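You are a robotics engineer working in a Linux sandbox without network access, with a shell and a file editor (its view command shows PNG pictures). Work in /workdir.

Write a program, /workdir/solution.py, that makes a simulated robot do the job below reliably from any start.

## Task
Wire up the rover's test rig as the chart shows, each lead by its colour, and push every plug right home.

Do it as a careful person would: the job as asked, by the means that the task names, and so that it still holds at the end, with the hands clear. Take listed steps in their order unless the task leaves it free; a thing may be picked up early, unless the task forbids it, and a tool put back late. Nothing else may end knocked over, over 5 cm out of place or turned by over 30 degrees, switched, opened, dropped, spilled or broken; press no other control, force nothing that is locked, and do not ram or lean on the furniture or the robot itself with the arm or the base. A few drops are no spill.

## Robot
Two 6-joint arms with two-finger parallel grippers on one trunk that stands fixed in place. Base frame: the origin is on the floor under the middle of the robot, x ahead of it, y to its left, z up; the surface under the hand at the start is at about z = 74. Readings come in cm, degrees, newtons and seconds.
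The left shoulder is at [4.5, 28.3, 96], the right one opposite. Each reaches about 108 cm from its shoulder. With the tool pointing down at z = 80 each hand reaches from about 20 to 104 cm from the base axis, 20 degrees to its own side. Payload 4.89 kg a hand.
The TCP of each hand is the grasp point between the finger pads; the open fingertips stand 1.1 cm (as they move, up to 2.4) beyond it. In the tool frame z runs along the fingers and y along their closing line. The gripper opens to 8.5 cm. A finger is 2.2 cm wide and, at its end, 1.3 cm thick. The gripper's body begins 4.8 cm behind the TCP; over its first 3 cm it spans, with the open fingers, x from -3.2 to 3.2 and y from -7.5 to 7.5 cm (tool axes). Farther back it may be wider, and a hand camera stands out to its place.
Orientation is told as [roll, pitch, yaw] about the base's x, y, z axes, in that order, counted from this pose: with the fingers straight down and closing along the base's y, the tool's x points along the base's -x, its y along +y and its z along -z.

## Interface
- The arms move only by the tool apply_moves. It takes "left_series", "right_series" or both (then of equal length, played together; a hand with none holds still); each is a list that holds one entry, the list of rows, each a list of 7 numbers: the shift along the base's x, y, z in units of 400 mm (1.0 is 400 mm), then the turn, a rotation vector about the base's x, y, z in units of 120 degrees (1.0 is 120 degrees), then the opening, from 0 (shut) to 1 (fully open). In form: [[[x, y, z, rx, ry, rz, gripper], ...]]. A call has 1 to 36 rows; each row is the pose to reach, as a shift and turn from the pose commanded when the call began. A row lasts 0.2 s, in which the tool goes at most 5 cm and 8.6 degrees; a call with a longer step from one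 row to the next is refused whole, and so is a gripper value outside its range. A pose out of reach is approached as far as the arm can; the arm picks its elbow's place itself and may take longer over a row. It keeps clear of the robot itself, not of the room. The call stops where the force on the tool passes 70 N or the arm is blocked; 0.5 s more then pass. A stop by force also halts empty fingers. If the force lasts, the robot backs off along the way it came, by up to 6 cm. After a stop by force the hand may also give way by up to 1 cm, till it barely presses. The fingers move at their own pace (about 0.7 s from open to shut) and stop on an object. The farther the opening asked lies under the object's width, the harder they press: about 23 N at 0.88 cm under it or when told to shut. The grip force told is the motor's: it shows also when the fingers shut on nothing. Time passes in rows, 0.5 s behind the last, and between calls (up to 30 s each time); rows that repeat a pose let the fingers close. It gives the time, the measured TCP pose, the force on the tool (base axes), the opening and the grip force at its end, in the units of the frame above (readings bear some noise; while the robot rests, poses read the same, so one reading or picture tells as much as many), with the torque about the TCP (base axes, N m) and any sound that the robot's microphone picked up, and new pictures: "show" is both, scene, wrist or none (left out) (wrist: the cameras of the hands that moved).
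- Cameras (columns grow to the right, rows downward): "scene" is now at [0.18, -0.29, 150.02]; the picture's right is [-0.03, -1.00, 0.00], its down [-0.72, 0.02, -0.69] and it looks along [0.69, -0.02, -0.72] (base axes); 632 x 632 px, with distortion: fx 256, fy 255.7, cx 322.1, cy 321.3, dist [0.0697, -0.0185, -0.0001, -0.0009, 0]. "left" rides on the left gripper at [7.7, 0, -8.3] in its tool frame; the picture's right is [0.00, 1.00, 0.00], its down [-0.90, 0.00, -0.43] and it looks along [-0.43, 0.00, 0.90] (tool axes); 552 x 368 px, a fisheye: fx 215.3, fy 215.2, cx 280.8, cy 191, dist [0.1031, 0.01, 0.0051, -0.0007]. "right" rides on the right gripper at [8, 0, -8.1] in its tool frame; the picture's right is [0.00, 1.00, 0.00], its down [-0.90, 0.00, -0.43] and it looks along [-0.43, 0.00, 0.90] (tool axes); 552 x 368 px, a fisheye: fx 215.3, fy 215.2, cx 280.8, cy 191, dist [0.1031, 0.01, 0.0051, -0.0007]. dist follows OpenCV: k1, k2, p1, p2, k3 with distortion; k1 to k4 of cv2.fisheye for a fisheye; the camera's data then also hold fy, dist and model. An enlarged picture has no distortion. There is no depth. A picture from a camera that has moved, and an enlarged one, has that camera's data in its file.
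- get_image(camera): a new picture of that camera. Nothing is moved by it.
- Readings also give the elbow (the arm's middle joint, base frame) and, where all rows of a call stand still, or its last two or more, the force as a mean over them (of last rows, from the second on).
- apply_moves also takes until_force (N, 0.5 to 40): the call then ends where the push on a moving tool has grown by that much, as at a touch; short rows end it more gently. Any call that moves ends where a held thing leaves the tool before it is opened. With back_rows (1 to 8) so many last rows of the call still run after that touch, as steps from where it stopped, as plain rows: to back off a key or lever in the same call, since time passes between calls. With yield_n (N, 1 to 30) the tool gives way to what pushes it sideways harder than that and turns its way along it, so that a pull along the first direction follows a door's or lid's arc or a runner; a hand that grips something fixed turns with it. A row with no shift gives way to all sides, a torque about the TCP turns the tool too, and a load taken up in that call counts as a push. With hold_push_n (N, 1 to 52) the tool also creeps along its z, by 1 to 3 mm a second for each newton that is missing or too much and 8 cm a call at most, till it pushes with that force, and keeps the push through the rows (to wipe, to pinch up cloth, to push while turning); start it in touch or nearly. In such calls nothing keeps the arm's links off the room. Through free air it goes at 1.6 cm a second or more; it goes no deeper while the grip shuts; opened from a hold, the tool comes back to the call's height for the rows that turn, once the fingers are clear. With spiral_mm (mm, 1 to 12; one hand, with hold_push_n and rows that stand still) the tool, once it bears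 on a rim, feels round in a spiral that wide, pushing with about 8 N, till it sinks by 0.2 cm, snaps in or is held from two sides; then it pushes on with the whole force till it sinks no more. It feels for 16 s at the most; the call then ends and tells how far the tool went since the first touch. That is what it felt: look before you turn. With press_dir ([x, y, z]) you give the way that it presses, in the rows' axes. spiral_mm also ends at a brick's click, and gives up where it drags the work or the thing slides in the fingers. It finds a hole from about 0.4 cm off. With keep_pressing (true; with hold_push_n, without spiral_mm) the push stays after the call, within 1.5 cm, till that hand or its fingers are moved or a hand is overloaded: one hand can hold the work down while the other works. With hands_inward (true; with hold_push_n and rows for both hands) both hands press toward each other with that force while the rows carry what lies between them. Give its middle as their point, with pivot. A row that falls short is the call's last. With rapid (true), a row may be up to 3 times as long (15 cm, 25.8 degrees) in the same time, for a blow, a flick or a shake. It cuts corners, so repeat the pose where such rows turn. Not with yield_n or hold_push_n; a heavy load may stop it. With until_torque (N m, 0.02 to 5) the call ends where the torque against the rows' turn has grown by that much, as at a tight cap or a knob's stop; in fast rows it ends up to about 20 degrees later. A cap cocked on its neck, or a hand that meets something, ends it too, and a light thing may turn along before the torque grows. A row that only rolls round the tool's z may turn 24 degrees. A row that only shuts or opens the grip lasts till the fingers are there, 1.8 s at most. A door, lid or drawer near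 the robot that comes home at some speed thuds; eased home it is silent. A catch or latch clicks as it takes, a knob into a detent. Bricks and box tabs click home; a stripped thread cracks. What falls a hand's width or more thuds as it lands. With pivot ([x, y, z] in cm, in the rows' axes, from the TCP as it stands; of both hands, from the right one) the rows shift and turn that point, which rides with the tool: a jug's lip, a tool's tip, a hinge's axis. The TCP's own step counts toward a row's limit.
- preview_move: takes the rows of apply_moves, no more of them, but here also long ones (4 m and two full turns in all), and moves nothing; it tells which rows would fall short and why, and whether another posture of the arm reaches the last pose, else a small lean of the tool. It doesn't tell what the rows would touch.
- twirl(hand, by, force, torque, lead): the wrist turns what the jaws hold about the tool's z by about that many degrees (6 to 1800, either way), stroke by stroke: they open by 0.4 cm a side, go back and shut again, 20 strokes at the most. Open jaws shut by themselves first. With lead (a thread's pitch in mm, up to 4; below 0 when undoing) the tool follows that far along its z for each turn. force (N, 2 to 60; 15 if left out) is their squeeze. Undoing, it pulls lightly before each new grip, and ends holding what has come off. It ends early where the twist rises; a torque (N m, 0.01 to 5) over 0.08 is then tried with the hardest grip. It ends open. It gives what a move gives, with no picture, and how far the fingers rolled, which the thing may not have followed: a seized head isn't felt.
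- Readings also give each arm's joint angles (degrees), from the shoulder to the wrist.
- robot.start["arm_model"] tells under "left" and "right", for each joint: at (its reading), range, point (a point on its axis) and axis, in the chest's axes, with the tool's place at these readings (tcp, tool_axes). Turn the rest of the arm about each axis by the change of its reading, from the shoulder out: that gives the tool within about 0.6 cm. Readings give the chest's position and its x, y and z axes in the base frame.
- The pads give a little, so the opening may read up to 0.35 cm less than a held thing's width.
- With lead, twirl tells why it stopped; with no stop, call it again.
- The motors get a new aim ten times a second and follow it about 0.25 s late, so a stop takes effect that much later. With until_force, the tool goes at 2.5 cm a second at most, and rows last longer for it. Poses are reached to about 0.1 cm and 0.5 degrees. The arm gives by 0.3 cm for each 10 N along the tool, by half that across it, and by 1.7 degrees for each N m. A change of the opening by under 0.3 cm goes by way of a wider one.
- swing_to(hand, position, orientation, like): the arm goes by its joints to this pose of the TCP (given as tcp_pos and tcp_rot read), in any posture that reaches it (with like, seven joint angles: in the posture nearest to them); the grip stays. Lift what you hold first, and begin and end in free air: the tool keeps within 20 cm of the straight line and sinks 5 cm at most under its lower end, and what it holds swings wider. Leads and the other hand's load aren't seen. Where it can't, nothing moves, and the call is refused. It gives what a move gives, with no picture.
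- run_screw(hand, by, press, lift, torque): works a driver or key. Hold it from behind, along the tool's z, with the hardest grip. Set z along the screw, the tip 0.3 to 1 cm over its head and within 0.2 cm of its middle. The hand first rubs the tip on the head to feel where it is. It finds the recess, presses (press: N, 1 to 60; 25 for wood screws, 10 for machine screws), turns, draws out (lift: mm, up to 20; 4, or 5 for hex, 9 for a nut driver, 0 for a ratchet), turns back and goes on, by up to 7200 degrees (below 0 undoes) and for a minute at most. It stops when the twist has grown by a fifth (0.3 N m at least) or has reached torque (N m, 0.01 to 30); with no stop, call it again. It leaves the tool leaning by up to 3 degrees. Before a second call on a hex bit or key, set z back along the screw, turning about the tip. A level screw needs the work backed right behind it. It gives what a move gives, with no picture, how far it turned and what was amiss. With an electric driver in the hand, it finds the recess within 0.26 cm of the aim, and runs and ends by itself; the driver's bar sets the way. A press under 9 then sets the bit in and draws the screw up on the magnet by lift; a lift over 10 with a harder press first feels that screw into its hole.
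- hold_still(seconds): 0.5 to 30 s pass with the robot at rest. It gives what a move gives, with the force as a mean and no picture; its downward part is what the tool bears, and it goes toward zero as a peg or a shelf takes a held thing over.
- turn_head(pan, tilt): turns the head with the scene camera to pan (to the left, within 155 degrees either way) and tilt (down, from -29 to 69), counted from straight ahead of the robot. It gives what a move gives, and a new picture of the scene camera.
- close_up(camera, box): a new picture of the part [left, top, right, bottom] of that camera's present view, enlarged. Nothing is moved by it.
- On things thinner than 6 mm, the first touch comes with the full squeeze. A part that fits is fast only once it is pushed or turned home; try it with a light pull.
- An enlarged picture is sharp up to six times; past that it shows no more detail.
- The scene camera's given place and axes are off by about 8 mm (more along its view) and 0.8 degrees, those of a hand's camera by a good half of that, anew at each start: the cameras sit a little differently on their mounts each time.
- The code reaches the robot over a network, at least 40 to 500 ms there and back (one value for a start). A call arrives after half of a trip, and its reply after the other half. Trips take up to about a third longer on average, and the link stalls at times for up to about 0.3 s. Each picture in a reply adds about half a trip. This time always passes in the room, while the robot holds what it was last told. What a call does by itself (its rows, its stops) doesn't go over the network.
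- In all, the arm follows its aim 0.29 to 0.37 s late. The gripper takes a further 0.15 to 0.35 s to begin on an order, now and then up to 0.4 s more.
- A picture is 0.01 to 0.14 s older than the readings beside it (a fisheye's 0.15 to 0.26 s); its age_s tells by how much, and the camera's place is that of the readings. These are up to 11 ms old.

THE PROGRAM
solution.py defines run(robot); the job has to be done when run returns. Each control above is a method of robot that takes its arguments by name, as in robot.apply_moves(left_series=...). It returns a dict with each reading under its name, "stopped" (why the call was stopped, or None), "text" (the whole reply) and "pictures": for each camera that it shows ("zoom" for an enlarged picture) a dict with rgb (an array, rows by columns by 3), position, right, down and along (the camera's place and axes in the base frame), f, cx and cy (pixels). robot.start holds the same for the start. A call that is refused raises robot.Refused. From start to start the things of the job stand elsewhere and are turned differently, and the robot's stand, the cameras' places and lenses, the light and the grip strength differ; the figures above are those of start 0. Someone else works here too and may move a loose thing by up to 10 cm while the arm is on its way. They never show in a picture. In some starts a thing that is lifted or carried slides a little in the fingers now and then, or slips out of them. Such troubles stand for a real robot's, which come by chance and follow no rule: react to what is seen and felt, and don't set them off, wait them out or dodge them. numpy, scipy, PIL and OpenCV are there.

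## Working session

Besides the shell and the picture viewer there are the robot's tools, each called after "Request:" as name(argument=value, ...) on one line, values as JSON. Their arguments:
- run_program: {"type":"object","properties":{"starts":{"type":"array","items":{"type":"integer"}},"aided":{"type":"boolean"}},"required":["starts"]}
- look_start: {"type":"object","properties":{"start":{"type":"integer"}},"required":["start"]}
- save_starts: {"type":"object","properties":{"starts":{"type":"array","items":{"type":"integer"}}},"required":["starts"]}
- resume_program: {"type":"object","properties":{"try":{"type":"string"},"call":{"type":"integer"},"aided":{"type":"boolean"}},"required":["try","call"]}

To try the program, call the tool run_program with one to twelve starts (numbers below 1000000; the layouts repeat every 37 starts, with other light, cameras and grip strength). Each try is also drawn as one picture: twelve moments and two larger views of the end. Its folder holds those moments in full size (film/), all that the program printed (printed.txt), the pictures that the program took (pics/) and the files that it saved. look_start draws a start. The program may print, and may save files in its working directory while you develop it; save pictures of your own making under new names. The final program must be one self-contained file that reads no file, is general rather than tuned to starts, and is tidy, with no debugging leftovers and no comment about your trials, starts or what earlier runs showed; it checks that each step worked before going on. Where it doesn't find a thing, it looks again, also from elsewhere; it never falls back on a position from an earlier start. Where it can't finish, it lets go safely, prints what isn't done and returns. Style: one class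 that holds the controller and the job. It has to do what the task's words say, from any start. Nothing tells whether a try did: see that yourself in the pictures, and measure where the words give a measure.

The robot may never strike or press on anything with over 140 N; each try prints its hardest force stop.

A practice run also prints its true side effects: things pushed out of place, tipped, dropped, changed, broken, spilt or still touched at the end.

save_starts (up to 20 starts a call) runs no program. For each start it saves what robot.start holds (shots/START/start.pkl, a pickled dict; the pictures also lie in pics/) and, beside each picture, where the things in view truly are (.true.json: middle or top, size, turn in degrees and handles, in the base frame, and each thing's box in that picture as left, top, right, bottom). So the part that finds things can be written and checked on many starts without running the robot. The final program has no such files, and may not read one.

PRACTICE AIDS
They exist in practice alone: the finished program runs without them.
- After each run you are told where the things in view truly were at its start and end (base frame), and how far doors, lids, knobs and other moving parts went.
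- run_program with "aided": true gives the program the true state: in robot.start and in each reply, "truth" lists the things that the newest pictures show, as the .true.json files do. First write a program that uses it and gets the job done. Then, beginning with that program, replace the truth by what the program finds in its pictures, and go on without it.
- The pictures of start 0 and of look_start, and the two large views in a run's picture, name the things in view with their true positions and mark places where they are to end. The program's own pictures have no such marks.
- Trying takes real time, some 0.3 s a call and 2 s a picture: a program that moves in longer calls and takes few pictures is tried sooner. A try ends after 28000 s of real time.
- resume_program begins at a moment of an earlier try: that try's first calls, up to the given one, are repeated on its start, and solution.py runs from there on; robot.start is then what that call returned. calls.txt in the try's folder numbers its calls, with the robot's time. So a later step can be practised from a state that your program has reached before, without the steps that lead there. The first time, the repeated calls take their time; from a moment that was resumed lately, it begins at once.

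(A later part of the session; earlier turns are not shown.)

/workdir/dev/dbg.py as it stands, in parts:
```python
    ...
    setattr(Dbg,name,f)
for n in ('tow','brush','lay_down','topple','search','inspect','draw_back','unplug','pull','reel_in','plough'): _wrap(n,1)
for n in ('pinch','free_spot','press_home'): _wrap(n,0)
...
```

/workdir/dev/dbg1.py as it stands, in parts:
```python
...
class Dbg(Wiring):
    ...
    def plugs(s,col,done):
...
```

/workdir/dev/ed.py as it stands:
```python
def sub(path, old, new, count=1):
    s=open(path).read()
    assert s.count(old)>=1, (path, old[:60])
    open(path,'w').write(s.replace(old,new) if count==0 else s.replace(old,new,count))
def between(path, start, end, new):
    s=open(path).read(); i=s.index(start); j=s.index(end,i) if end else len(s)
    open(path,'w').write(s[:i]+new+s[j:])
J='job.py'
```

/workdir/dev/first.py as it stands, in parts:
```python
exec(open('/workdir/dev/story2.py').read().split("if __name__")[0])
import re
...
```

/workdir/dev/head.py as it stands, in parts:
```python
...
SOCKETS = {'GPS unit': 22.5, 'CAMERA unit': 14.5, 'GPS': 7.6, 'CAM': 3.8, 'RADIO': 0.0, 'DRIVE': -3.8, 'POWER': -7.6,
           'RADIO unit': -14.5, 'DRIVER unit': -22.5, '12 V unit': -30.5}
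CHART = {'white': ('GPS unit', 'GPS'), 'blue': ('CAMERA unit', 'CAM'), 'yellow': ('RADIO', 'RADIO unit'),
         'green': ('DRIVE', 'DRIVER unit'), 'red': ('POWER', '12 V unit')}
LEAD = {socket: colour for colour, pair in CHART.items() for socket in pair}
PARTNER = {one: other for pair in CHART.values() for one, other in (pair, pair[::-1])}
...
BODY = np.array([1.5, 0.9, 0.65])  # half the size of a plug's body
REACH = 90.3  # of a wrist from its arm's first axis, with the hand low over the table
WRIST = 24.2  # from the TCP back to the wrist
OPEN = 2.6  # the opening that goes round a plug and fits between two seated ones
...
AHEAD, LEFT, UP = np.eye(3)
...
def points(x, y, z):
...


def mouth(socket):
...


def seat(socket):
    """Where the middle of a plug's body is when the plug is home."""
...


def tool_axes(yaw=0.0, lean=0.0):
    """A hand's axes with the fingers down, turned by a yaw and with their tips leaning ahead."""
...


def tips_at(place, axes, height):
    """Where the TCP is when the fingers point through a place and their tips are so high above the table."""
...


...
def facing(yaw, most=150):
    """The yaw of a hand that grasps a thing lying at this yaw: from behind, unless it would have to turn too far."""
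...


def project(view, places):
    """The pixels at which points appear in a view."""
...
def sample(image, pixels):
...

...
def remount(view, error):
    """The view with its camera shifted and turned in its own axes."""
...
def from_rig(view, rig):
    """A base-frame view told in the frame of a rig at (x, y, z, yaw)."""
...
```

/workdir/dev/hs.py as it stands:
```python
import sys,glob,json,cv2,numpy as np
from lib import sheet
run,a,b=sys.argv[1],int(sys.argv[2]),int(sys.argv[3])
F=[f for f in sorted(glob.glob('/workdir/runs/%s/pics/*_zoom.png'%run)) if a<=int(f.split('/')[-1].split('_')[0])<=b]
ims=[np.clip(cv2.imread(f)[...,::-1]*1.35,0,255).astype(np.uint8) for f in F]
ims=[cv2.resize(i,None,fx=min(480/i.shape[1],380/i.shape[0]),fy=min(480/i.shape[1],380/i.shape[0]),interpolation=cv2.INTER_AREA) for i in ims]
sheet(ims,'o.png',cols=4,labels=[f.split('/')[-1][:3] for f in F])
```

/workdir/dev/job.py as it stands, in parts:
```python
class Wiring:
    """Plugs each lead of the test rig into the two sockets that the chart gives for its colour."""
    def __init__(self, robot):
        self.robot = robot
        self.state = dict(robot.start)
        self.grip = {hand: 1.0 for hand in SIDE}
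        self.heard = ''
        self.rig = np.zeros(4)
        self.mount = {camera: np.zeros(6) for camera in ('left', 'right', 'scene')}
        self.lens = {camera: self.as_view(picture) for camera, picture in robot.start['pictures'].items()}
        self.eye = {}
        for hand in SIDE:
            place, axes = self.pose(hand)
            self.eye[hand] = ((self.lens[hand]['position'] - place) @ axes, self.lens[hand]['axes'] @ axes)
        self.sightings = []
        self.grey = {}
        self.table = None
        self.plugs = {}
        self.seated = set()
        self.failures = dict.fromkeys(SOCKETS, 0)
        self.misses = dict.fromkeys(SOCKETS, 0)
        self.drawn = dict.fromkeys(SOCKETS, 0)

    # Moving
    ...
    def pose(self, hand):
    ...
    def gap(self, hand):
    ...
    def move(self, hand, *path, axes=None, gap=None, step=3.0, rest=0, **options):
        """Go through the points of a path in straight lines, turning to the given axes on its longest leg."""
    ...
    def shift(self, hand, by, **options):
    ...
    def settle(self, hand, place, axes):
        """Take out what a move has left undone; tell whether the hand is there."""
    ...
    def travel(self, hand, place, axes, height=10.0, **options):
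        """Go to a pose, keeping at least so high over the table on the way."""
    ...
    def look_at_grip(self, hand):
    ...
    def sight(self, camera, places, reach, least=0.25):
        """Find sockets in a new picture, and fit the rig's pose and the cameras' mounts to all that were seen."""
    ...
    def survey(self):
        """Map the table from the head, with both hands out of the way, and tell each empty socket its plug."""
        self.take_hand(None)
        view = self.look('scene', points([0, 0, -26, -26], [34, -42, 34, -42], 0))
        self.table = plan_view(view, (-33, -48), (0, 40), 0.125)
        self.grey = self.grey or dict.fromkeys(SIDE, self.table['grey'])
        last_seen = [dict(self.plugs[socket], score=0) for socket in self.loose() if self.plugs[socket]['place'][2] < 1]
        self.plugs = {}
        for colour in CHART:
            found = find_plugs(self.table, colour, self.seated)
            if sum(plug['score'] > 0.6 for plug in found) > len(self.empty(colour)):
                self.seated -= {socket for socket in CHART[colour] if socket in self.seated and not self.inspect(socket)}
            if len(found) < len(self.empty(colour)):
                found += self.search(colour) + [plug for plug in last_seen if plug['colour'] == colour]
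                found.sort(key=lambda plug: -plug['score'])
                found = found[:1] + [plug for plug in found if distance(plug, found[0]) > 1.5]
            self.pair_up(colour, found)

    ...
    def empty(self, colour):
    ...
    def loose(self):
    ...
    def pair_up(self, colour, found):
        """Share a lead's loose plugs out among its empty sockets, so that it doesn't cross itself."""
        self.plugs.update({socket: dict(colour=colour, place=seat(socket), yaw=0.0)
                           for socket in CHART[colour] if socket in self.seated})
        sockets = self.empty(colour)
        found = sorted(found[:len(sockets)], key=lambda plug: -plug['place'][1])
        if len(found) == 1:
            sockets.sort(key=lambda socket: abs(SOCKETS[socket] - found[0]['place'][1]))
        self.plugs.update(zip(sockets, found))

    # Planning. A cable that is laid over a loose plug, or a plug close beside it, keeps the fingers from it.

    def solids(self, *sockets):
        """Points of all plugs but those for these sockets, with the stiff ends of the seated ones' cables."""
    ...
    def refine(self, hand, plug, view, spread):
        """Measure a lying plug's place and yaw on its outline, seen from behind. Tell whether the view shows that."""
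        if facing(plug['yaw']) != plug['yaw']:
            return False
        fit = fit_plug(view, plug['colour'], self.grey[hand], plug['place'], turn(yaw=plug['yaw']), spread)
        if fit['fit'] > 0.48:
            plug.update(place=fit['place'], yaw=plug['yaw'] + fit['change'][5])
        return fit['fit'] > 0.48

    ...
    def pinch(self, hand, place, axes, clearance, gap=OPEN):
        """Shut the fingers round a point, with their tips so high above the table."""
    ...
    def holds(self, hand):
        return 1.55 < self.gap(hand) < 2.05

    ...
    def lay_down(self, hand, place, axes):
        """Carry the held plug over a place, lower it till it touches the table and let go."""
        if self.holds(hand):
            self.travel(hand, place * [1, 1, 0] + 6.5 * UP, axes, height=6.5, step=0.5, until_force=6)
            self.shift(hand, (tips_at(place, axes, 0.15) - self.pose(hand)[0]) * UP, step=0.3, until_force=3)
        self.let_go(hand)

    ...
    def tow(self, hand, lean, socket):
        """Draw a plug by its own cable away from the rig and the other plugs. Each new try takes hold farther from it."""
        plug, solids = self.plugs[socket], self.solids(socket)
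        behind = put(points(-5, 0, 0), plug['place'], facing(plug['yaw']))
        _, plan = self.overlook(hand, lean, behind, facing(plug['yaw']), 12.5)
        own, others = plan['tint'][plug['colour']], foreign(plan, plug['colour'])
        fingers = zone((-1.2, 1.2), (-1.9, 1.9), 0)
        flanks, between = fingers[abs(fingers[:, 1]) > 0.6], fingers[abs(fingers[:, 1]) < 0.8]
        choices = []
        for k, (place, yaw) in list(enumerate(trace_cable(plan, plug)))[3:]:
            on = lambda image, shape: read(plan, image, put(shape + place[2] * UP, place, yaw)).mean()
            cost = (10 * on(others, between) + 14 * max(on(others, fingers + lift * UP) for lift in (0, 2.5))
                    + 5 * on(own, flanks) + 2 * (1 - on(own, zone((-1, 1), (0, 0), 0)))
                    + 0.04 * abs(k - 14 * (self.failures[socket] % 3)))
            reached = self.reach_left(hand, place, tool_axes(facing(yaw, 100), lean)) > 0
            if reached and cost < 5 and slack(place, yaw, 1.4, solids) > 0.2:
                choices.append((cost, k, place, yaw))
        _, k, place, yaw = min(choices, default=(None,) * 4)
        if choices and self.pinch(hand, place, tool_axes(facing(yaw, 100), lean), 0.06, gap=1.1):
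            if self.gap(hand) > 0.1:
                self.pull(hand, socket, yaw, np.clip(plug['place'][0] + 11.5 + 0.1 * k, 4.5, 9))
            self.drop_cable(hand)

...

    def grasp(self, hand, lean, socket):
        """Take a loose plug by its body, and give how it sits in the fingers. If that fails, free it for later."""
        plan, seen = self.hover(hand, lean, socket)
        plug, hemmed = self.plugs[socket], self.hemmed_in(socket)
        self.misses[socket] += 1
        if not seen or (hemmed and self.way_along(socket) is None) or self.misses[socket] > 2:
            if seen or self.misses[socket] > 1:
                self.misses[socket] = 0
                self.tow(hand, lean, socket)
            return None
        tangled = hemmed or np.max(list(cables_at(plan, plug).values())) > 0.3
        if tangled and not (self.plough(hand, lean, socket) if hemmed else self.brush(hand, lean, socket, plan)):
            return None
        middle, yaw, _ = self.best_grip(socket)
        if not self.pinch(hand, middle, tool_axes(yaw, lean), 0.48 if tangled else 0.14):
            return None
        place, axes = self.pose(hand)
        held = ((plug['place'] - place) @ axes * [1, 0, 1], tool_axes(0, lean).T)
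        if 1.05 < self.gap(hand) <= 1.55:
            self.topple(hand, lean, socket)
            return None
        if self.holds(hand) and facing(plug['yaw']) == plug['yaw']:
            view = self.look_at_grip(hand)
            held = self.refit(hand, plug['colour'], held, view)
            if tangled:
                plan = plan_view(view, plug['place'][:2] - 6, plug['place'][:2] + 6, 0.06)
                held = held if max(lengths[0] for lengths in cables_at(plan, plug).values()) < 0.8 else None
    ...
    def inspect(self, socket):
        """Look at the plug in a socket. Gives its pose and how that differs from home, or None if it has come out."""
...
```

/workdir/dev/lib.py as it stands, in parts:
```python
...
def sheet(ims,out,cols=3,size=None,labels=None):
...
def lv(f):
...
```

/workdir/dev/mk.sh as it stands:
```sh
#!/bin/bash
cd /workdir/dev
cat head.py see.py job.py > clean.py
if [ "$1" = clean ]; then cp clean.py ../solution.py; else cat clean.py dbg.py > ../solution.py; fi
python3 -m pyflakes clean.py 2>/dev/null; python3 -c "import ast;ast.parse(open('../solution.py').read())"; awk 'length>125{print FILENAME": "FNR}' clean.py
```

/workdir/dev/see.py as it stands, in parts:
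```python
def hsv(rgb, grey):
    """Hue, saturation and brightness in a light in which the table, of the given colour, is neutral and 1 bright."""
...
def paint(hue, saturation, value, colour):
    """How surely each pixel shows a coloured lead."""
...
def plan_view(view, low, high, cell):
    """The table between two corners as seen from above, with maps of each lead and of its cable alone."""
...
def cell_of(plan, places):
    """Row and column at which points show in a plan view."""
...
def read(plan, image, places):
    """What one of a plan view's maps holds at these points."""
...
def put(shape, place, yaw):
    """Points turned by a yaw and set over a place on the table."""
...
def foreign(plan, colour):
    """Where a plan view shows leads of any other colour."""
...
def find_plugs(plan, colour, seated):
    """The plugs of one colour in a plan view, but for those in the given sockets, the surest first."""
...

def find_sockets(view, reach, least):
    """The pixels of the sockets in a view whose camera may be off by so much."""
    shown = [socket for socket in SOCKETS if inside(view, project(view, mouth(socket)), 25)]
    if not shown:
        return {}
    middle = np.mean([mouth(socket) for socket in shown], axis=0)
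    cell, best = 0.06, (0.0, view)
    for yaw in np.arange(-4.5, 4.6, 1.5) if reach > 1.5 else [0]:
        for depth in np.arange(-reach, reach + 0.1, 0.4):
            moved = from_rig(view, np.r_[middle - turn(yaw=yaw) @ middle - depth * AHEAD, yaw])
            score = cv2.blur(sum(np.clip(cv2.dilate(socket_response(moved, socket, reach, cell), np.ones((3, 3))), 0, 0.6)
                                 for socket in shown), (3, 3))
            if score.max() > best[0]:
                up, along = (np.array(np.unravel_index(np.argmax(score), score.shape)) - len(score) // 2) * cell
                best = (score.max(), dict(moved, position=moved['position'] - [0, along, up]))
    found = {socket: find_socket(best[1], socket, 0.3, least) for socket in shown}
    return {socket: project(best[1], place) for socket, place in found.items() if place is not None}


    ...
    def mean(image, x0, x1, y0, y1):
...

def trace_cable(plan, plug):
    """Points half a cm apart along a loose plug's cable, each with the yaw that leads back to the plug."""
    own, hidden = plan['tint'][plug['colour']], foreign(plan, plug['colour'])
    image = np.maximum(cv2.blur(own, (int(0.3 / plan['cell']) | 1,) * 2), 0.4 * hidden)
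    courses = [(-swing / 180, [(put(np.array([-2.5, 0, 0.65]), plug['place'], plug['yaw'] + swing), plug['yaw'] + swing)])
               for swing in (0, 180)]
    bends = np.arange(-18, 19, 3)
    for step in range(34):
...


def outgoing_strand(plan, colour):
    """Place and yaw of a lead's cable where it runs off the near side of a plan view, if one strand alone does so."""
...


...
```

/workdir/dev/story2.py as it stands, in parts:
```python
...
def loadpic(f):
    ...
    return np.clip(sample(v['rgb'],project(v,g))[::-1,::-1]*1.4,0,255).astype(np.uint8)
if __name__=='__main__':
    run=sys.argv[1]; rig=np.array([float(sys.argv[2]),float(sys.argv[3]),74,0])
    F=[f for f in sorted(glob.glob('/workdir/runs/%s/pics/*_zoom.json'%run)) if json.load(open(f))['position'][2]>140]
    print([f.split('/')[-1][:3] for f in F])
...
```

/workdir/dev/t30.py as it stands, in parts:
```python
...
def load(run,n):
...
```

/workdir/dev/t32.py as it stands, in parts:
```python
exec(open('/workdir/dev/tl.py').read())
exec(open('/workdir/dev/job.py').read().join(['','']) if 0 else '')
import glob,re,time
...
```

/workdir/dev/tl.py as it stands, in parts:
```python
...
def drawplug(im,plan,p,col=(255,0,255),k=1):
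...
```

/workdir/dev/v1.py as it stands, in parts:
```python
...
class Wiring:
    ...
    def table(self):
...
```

View /workdir/dev/o.png

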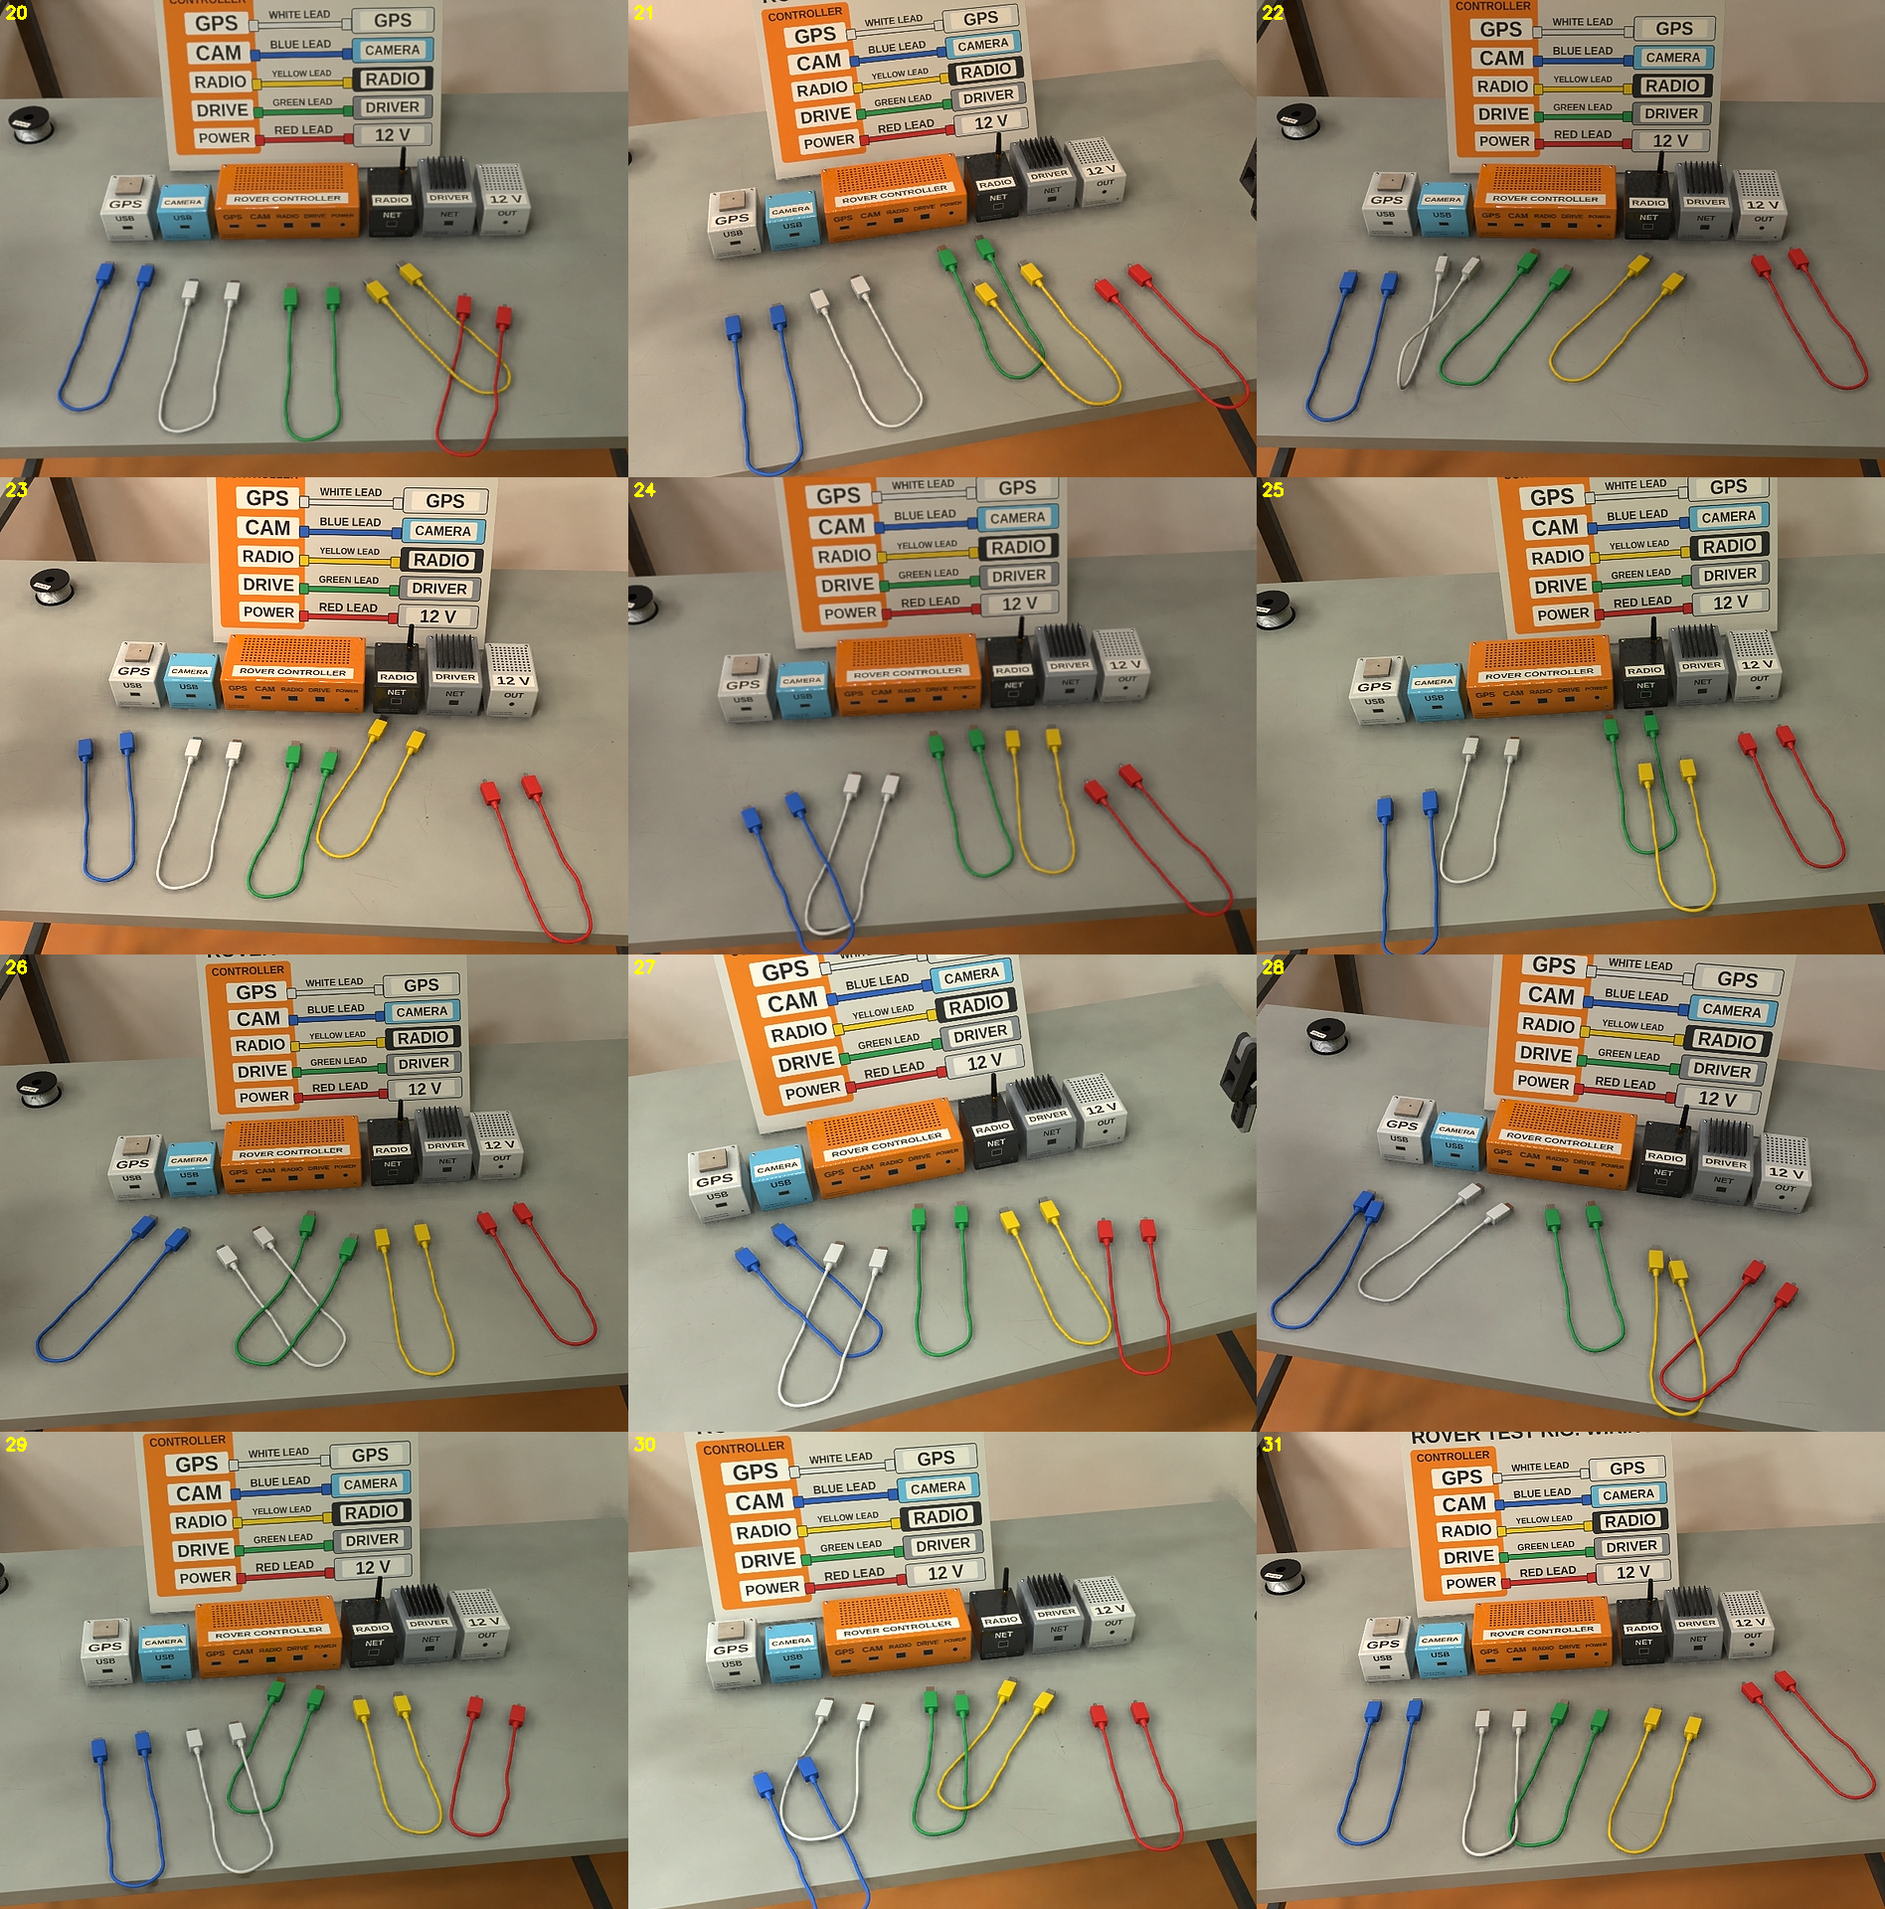

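```bash
cd /workdir/dev; python3 - <<'EOF'
exec(open('ed.py').read())
sub('see.py','''def find_sockets(view, reach, least):''','''def looks_filled(view, grey, socket):
    """Whether something of its lead's colour hides a socket's mouth in a view from above."""
    opening = mouth(socket) + points(0, np.linspace(-0.4, 0.4, 9), np.linspace(-0.2, 0.3, 6)[:, None])
    hue, saturation, value = hsv(sample(view['rgb'], project(view, opening)), grey)
    own = (saturation < 0.35) & (value > 0.7) if LEAD[socket] == 'white' else paint(hue, saturation, value, LEAD[socket])
    return own.mean()


def find_sockets(view, reach, least):''')
EOF
cat > t36.py <<'EOF'
exec(open('/workdir/dev/tl.py').read())
import glob,collections
F=sorted(glob.glob('/workdir/runs/02[5-9]*/*_survey.pkl'))[::2]
R=collections.defaultdict(list)
for f in F:
    v=lv(f)
    if not v['grey']: continue
    g=plan_view(v,(-33,-48),(0,40),0.5)['grey']
    for s in SOCKETS:
        R[s,s in v['seated']].append((round(float(looks_filled(v,g,s)),2),f[14:]))
for k in sorted(R):
    a=np.array([x[0] for x in R[k]]); print(k,len(a),np.percentile(a,[0,1,5,50,95,99,100]), (min if k[1] else max)(R[k]))
EOF
time python3 t36.py
```

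```text
('12 V unit', False) 193 [0.   0.   0.   0.   0.   0.06 0.07] (0.07, '029_start229/031_survey.pkl')
('12 V unit', True) 95 [1. 1. 1. 1. 1. 1. 1.] (1.0, '025_start113/049_survey.pkl')
('CAM', False) 124 [0. 0. 0. 0. 0. 0. 0.] (0.0, '029_start241/040_survey.pkl')
('CAM', True) 164 [1. 1. 1. 1. 1. 1. 1.] (1.0, '025_start111/034_survey.pkl')
('CAMERA unit', False) 130 [0.   0.   0.   0.02 0.13 0.25 0.27] (0.27, '025_start125/030_survey.pkl')
('CAMERA unit', True) 158 [1. 1. 1. 1. 1. 1. 1.] (1.0, '025_start111/042_survey.pkl')
('DRIVE', False) 111 [0.   0.   0.   0.   0.01 0.03 0.03] (0.03, '027_start91/017_survey.pkl')
('DRIVE', True) 177 [0.44 0.84 0.99 1.   1.   1.   1.  ] (0.44, '025_start113/041_survey.pkl')
('DRIVER unit', False) 88 [0. 0. 0. 0. 0. 0. 0.] (0.0, '029_start241/015_survey.pkl')
('DRIVER unit', True) 200 [1. 1. 1. 1. 1. 1. 1.] (1.0, '025_start111/025_survey.pkl')
('GPS', False) 86 [0. 0. 0. 0. 0. 0. 0.] (0.0, '029_start241/007_survey.pkl')
('GPS', True) 202 [1. 1. 1. 1. 1. 1. 1.] (1.0, '025_start111/025_survey.pkl')
('GPS unit', False) 73 [0.   0.   0.   0.   0.17 0.17 0.17] (0.17, '028_start161/008_survey.pkl')
('GPS unit', True) 215 [1. 1. 1. 1. 1. 1. 1.] (1.0, '025_start111/008_survey.pkl')
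('POWER', False) 195 [0.   0.   0.   0.   0.03 0.05 0.06] (0.06, '028_start124/025_survey.pkl')
('POWER', True) 93 [1. 1. 1. 1. 1. 1. 1.] (1.0, '025_start111/051_survey.pkl')
('RADIO', False) 123 [0.   0.   0.   0.   0.   0.01 0.01] (0.01, '029_start227/005_survey.pkl')
('RADIO', True) 165 [1. 1. 1. 1. 1. 1. 1.] (1.0, '025_start111/042_survey.pkl')
('RADIO unit', False) 198 [0.   0.   0.   0.   0.21 0.71 0.73] (0.73, '027_start198/020_survey.pkl')
('RADIO unit', True) 90 [0.95 0.95 0.98 1.   1.   1.   1.  ] (0.95, '025_start123/095_survey.pkl')
real	1m51.213s
user	1m47.999s
sys	0m0.335s
```

```bash
cd /workdir/dev; python3 - <<'EOF'
exec(open('ed.py').read())
sub('see.py',"    return own.mean()\n\n\ndef find_sockets","    return own.mean() > 0.8\n\n\ndef find_sockets")
sub(J,'''        self.plugs = {}
        for colour in CHART:
            found = find_plugs(self.table, colour, self.seated)
            if sum(plug['score'] > 0.6 for plug in found) > len(self.empty(colour)):
                self.seated -= {socket for socket in CHART[colour] if socket in self.seated and not self.inspect(socket)}
''','''        self.seated = {socket for socket in sorted(self.seated)
                       if looks_filled(view, self.table['grey'], socket) or self.inspect(socket)}
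        self.plugs = {}
        for colour in CHART:
            found = find_plugs(self.table, colour, self.seated)
''')
sub(J,"return 1.55 < self.gap(hand) < 2.05","return 1.55 < self.gap(hand) < 1.9")
sub(J,'''        if self.holds(hand):
            self.travel(hand, place * [1, 1, 0] + 6.5''','''        if self.gap(hand) > 1:
            self.travel(hand, place * [1, 1, 0] + 6.5''')
sub(J,'''    def grasp(self, hand, lean, socket):''','''    def shed_cable(self, hand, lean, plug):
        """Pinch a plug anew, sliding down close along its sides, so that a cable beside it ends up under a fingertip."""
        height, axes = 2 * BODY[2] + 0.25, self.pose(hand)[1]
        self.move(hand, gap=OPEN)
        self.shift(hand, (tips_at(plug['place'], axes, height) - self.pose(hand)[0]) * UP, step=0.4)
        self.move(hand, gap=2.05)
        self.refine(hand, plug, self.look_at_grip(hand), [0.4, 0.4, 0, 0, 0, 8])
        axes = tool_axes(facing(plug['yaw']), lean)
        self.settle(hand, tips_at(plug['place'], axes, height), axes)
        return self.pinch(hand, plug['place'], axes, 0.48, gap=2.05)

    def grasp(self, hand, lean, socket):''')
sub(J,'''0.48 if tangled else 0.14):
            return None
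''','''0.48 if tangled else 0.14):
            return None
        if 1.9 <= self.gap(hand) < 2.4 and not self.shed_cable(hand, lean, plug):
            return None
''')
sub('dbg.py',"'reel_in','plough')","'reel_in','plough','shed_cable')")
EOF
./mk.sh; cat > replay.py <<'EOF'
exec(open('/workdir/dev/story2.py').read().split("if __name__")[0]); exec(open('/workdir/dev/job.py').read())
run=sys.argv[1]
w=Wiring.__new__(Wiring); w.rig=np.array([float(sys.argv[2]),float(sys.argv[3]),74,0]); w.mount={c:np.zeros(6) for c in ('left','right','scene')}; w.sightings=[]
F=sorted(glob.glob('/workdir/runs/%s/pics/*_zoom.json'%run))[:13]
for i,f in enumerate(F):
    v=loadpic(f); cam='left' if i<6 else 'right' if i<12 else 'scene'
    w.close_up=lambda c,p:v
    print(f[-13:],cam,w.sight(cam,None,3.2 if i in(0,6) else 3.6 if i==12 else 1.2,.08 if i==12 else .25))
print(repr(w.rig.round(3).tolist()),{k:v.round(3).tolist() for k,v in w.mount.items()})
import pickle; pickle.dump((w.rig,w.mount),open('cal.pkl','wb'))
EOF
python3 replay.py 031_start31 89.5 1.5; grep -n "close_up" ../runs/031_start31/calls.txt | sed -n 40,62p; ls ../runs/031_start31/pics | sed -n 100,130p; cat ../runs/031_start31/pics/284_zoom.json
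```

```text
008_zoom.json left True
011_zoom.json left True
013_zoom.json left True
016_zoom.json left True
018_zoom.json left True
021_zoom.json left True
025_zoom.json right True
028_zoom.json right True
030_zoom.json right True
033_zoom.json right True
035_zoom.json right True
038_zoom.json right True
040_zoom.json scene True
[89.509, 1.465, 73.986, -0.128] {'left': [0.076, 0.181, 0.104, -0.355, 0.516, 0.132], 'right': [-0.016, 0.223, -0.913, -0.437, 0.369, -0.536], 'scene': [0.349, -0.339, -0.734, -0.802, -0.127, 0.037]}
180:180 424.9 s close_up
189:189 443.2 s close_up
198:198 463.3 s close_up
200:200 469.4 s close_up
202:202 472.5 s close_up
214:214 507.8 s close_up
216:216 513.9 s close_up
225:225 529.5 s close_up
229:229 539.0 s close_up
233:233 551.4 s close_up
243:243 575.8 s close_up
245:245 582.0 s close_up
254:254 597.0 s close_up
260:260 605.0 s close_up
267:267 623.3 s close_up
276:276 646.0 s close_up
278:278 650.7 s close_up
287:287 665.8 s close_up
293:293 673.7 s close_up
299:299 689.5 s close_up
309:309 713.4 s close_up
311:311 718.4 s close_up
319:319 731.9 s close_up
252_zoom.png
255_zoom.json
255_zoom.png
264_zoom.json
264_zoom.png
268_zoom.json
268_zoom.png
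273_zoom.json
273_zoom.png
284_zoom.json
284_zoom.png
286_zoom.json
286_zoom.png
295_zoom.json
295_zoom.png
302_zoom.json
302_zoom.png
309_zoom.json
309_zoom.png
319_zoom.json
319_zoom.png
321_zoom.json
321_zoom.png
330_zoom.json
330_zoom.png
337_zoom.json
337_zoom.png
343_zoom.json
343_zoom.png
354_zoom.json
354_zoom.png
{"position": [0.73, -0.94, 151.11], "right": [-0.1, -0.995, 0.0], "down": [-0.6268, 0.063, -0.7767], "along": [0.7728, -0.0777, -0.6299], "f": 808.3, "cx": 371.5, "cy": 197.9, "age_s": 0.031}
```

```bash
cd /workdir/runs/031_start31; paste <(grep close_up calls.txt | awk '{print $1}') <(ls pics | grep zoom.png) | sed -n 20,62p | tr '\n' ' '
cd /workdir/dev; python3 - <<'EOF'
exec(open('/workdir/dev/story2.py').read().split("if __name__")[0])
import pickle
rig,mount=pickle.load(open('cal.pkl','rb'))
for n,seated in (('284',{'GPS unit','DRIVE','DRIVER unit'}),('319',{'GPS unit','DRIVE','DRIVER unit'}),('468',set(SOCKETS)-{'GPS'})):
    v=from_rig(remount(loadpic('/workdir/runs/031_start31/pics/%s_zoom.json'%n),mount['scene']),rig)
    p=plan_view(v,(-33,-48),(0,40),.125)
    print(n,[s for s in SOCKETS if looks_filled(v,p['grey'],s)],find_plugs(p,'white',seated))
EOF
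python3 hs.py 031_start31 595 630
```

```text
65	084_zoom.png 67	086_zoom.png 74	094_zoom.png 80	101_zoom.png 90	113_zoom.png 92	116_zoom.png 99	124_zoom.png 102	127_zoom.png 108	134_zoom.png 118	146_zoom.png 120	148_zoom.png 127	156_zoom.png 133	163_zoom.png 143	174_zoom.png 145	177_zoom.png 147	179_zoom.png 160	193_zoom.png 162	196_zoom.png 170	204_zoom.png 178	213_zoom.png 180	215_zoom.png 189	225_zoom.png 198	235_zoom.png 200	237_zoom.png 202	239_zoom.png 214	252_zoom.png 216	255_zoom.png 225	264_zoom.png 229	268_zoom.png 233	273_zoom.png 243	284_zoom.png 245	286_zoom.png 254	295_zoom.png 260	302_zoom.png 267	309_zoom.png 276	319_zoom.png 278	321_zoom.png 287	330_zoom.png 293	337_zoom.png 299	343_zoom.png 309	354_zoom.png 311	356_zoom.png 319	364_zoom.png 284 ['GPS unit', 'DRIVE', 'DRIVER unit'] []
319 ['GPS unit', 'RADIO', 'DRIVER unit'] []
468 ['GPS unit', 'CAMERA unit', 'CAM', 'RADIO', 'POWER', 'RADIO unit', 'DRIVER unit', '12 V unit'] []
```

View /workdir/dev/o.png

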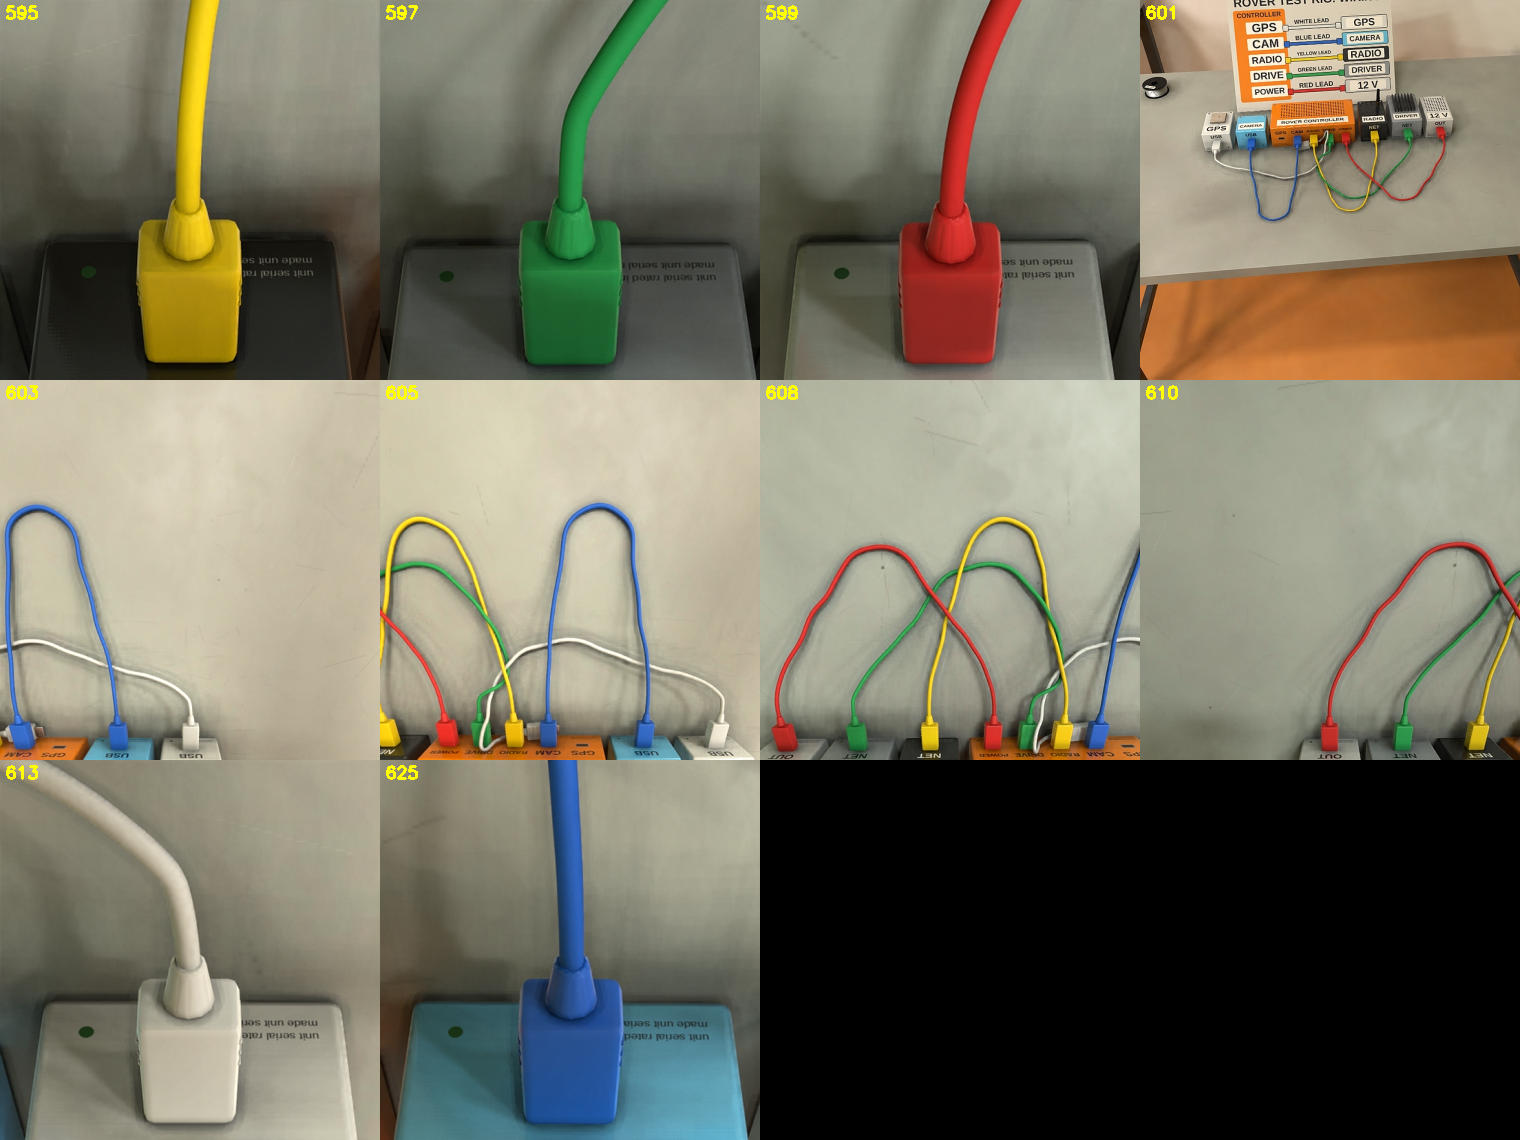

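```bash
cd /workdir/dev; python3 - <<'EOF'
exec(open('ed.py').read())
between('see.py','def trace_cable','def outgoing_strand','''def trace_cable(plan, plug, length):
    """Points half a cm apart along a plug's cable, each with the yaw that leads back to the plug."""
    own, hidden = plan['tint'][plug['colour']], foreign(plan, plug['colour'])
    image = np.maximum(cv2.blur(own, (int(0.3 / plan['cell']) | 1,) * 2), 0.4 * hidden)
    tail = points(-2.5, 0, plug['place'][2])
    courses = [(-swing / 180, [(put(tail, plug['place'], plug['yaw'] + swing), plug['yaw'] + swing)]) for swing in (0, 180)]
    bends = np.arange(-18, 19, 3)
    for height in np.maximum(tail[2] * (1 - np.arange(0.5, length + 0.1, 0.5) / 7), 0.2):
        longer = []
        for score, course in courses:
            place, yaw = course[-1]
            angles = np.radians(yaw + bends)
            ends = points(place[0] - 0.5 * np.cos(angles), place[1] - 0.5 * np.sin(angles), height)
            gains = read(plan, image, ends) - (bends / 30)**2
            longer += [(score + gain, course + [(end, yaw + bend)]) for gain, end, bend in zip(gains, ends, bends)]
        distinct = {(*np.round(course[-1][0] / 0.2), course[-1][1] // 9): (score, course)
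                    for score, course in sorted(longer, key=lambda entry: entry[0])}
        courses = sorted(distinct.values(), key=lambda entry: -entry[0])[:150]
    return [(place, (yaw + 180) % 360 - 180) for place, yaw in courses[0][1]]


def far_end(plan, plug):
    """A guess at the unseen plug at the other end of this one's lead: just beyond where the cable is last seen."""
    course = trace_cable(plan, plug, CABLE)
    own = read(plan, plan['tint'][plug['colour']], np.array([place for place, _ in course]))
    place, yaw = course[np.argmax(np.cumsum(own - 0.3))]
    place = put(points(-2.5, 0, BODY[2]), place, yaw)
    return dict(colour=plug['colour'], place=np.minimum(place, [-2, np.inf, np.inf]), yaw=yaw % 360 - 180, score=0)


''')
sub('head.py',"REACH = 90.3","CABLE = 39.0  # from one plug's strain relief to the other's\nREACH = 90.3")
sub(J,"trace_cable(plan, plug)))","trace_cable(plan, plug, 17)))")
sub(J,"for socket in self.loose() if self.plugs[socket]['place'][2] < 1]","for socket in self.loose() if self.plugs[socket].get('score')]")
sub(J,'''        self.plugs.update(zip(sockets, found))
''','''        self.plugs.update(zip(sockets, found))
        for socket in sockets:
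            if socket not in self.plugs and PARTNER[socket] in self.plugs:
                self.plugs[socket] = far_end(self.table, self.plugs[PARTNER[socket]])
''')
sub(J,"plug.update(place=fit['place'], yaw=plug['yaw'] + fit['change'][5])","plug.update(place=fit['place'], yaw=plug['yaw'] + fit['change'][5], score=fit['fit'])")
EOF
sed -n '/def trace_cable/,/def outgoing/p' see.py | tail -22
cat > t37.py <<'EOF'
exec(open('/workdir/dev/story2.py').read().split("if __name__")[0])
import pickle,time
rig,mount=pickle.load(open('cal.pkl','rb')); ims=[]
for n,c,s in (('284','white','GPS unit'),('468','white','GPS unit'),('174','green','DRIVER unit'),('213','green','DRIVER unit'),('388','blue','CAM'),('441','red','POWER'),('319','yellow','RADIO'),('113','white','GPS unit')):
    v=from_rig(remount(loadpic('/workdir/runs/031_start31/pics/%s_zoom.json'%n),mount['scene']),rig)
    p=plan_view(v,(-33,-48),(0,40),.125); plug=dict(colour=c,place=seat(s),yaw=0.)
    t=time.time(); e=far_end(p,plug); t=time.time()-t; f=find_plugs(p,c,{s})
    print(n,e,f[:1],round(t,1))
    im=np.clip(sample(v['rgb'],project(v,p['grid']))*1.3,0,255).astype(np.uint8)
    for q,_ in trace_cable(p,plug,CABLE): cv2.circle(im,tuple(np.int32(cell_of(p,q)[::-1])),1,(255,0,255),-1)
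    drawplug(im,p,e,(0,0,0)); ims.append(im[::-1,::-1])
sheet(ims,'o.png',cols=2)
EOF
python3 t37.py
```

```text
        for score, course in courses:
            place, yaw = course[-1]
            angles = np.radians(yaw + bends)
            ends = points(place[0] - 0.5 * np.cos(angles), place[1] - 0.5 * np.sin(angles), height)
            gains = read(plan, image, ends) - (bends / 30)**2
            longer += [(score + gain, course + [(end, yaw + bend)]) for gain, end, bend in zip(gains, ends, bends)]
        distinct = {(*np.round(course[-1][0] / 0.2), course[-1][1] // 9): (score, course)
                    for score, course in sorted(longer, key=lambda entry: entry[0])}
        courses = sorted(distinct.values(), key=lambda entry: -entry[0])[:150]
    return [(place, (yaw + 180) % 360 - 180) for place, yaw in courses[0][1]]


def far_end(plan, plug):
    """A guess at the unseen plug at the other end of this one's lead: just beyond where the cable is last seen."""
    course = trace_cable(plan, plug, CABLE)
    own = read(plan, plan['tint'][plug['colour']], np.array([place for place, _ in course]))
    place, yaw = course[np.argmax(np.cumsum(own - 0.3))]
    place = put(points(-2.5, 0, BODY[2]), place, yaw)
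    return dict(colour=plug['colour'], place=np.minimum(place, [-2, np.inf, np.inf]), yaw=yaw % 360 - 180, score=0)


def outgoing_strand(plan, colour):
284 {'colour': 'white', 'place': array([-2.  , -3.9 ,  0.65]), 'yaw': np.float64(-15.0), 'score': 0} [] 5.2
468 {'colour': 'white', 'place': array([-2.  , -3.37,  0.65]), 'yaw': np.float64(-12.0), 'score': 0} [] 5.2
174 {'colour': 'green', 'place': array([-2.  ,  2.46,  0.65]), 'yaw': np.float64(-39.0), 'score': 0} [{'score': 0.6514791250228882, 'colour': 'green', 'yaw': np.float64(-69.0), 'place': array([-1.5 , -0.62,  0.65])}] 4.4
213 {'colour': 'green', 'place': array([-8.95, 10.59,  0.65]), 'yaw': np.float64(9.0), 'score': 0} [{'score': 0.7038040161132812, 'colour': 'green', 'yaw': np.float64(6.0), 'place': array([-7.12, 10.62,  0.65])}] 4.7
388 {'colour': 'blue', 'place': array([-12.21,  22.55,   0.65]), 'yaw': np.float64(42.0), 'score': 0} [{'score': 0.8578913807868958, 'colour': 'blue', 'yaw': np.float64(45.0), 'place': array([-10.75,  24.5 ,   0.65])}] 4.8
441 {'colour': 'red', 'place': array([ -6.72, -32.39,   0.65]), 'yaw': np.float64(-39.0), 'score': 0} [{'score': 0.8227188587188721, 'colour': 'red', 'yaw': np.float64(-39.0), 'place': array([ -5.38, -33.75,   0.65])}] 4.7
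319 {'colour': 'yellow', 'place': array([-14.66, -18.75,   0.65]), 'yaw': np.float64(-42.0), 'score': 0} [{'score': 0.8101671934127808, 'colour': 'yellow', 'yaw': np.float64(-39.0), 'place': array([-13.5 , -19.75,   0.65])}] 5.1
113 {'colour': 'white', 'place': array([-10.54,   3.1 ,   0.65]), 'yaw': np.float64(-21.0), 'score': 0} [{'score': 0.747966468334198, 'colour': 'white', 'yaw': np.float64(-24.0), 'place': array([-9.38,  2.38,  0.65])}] 4.4
```

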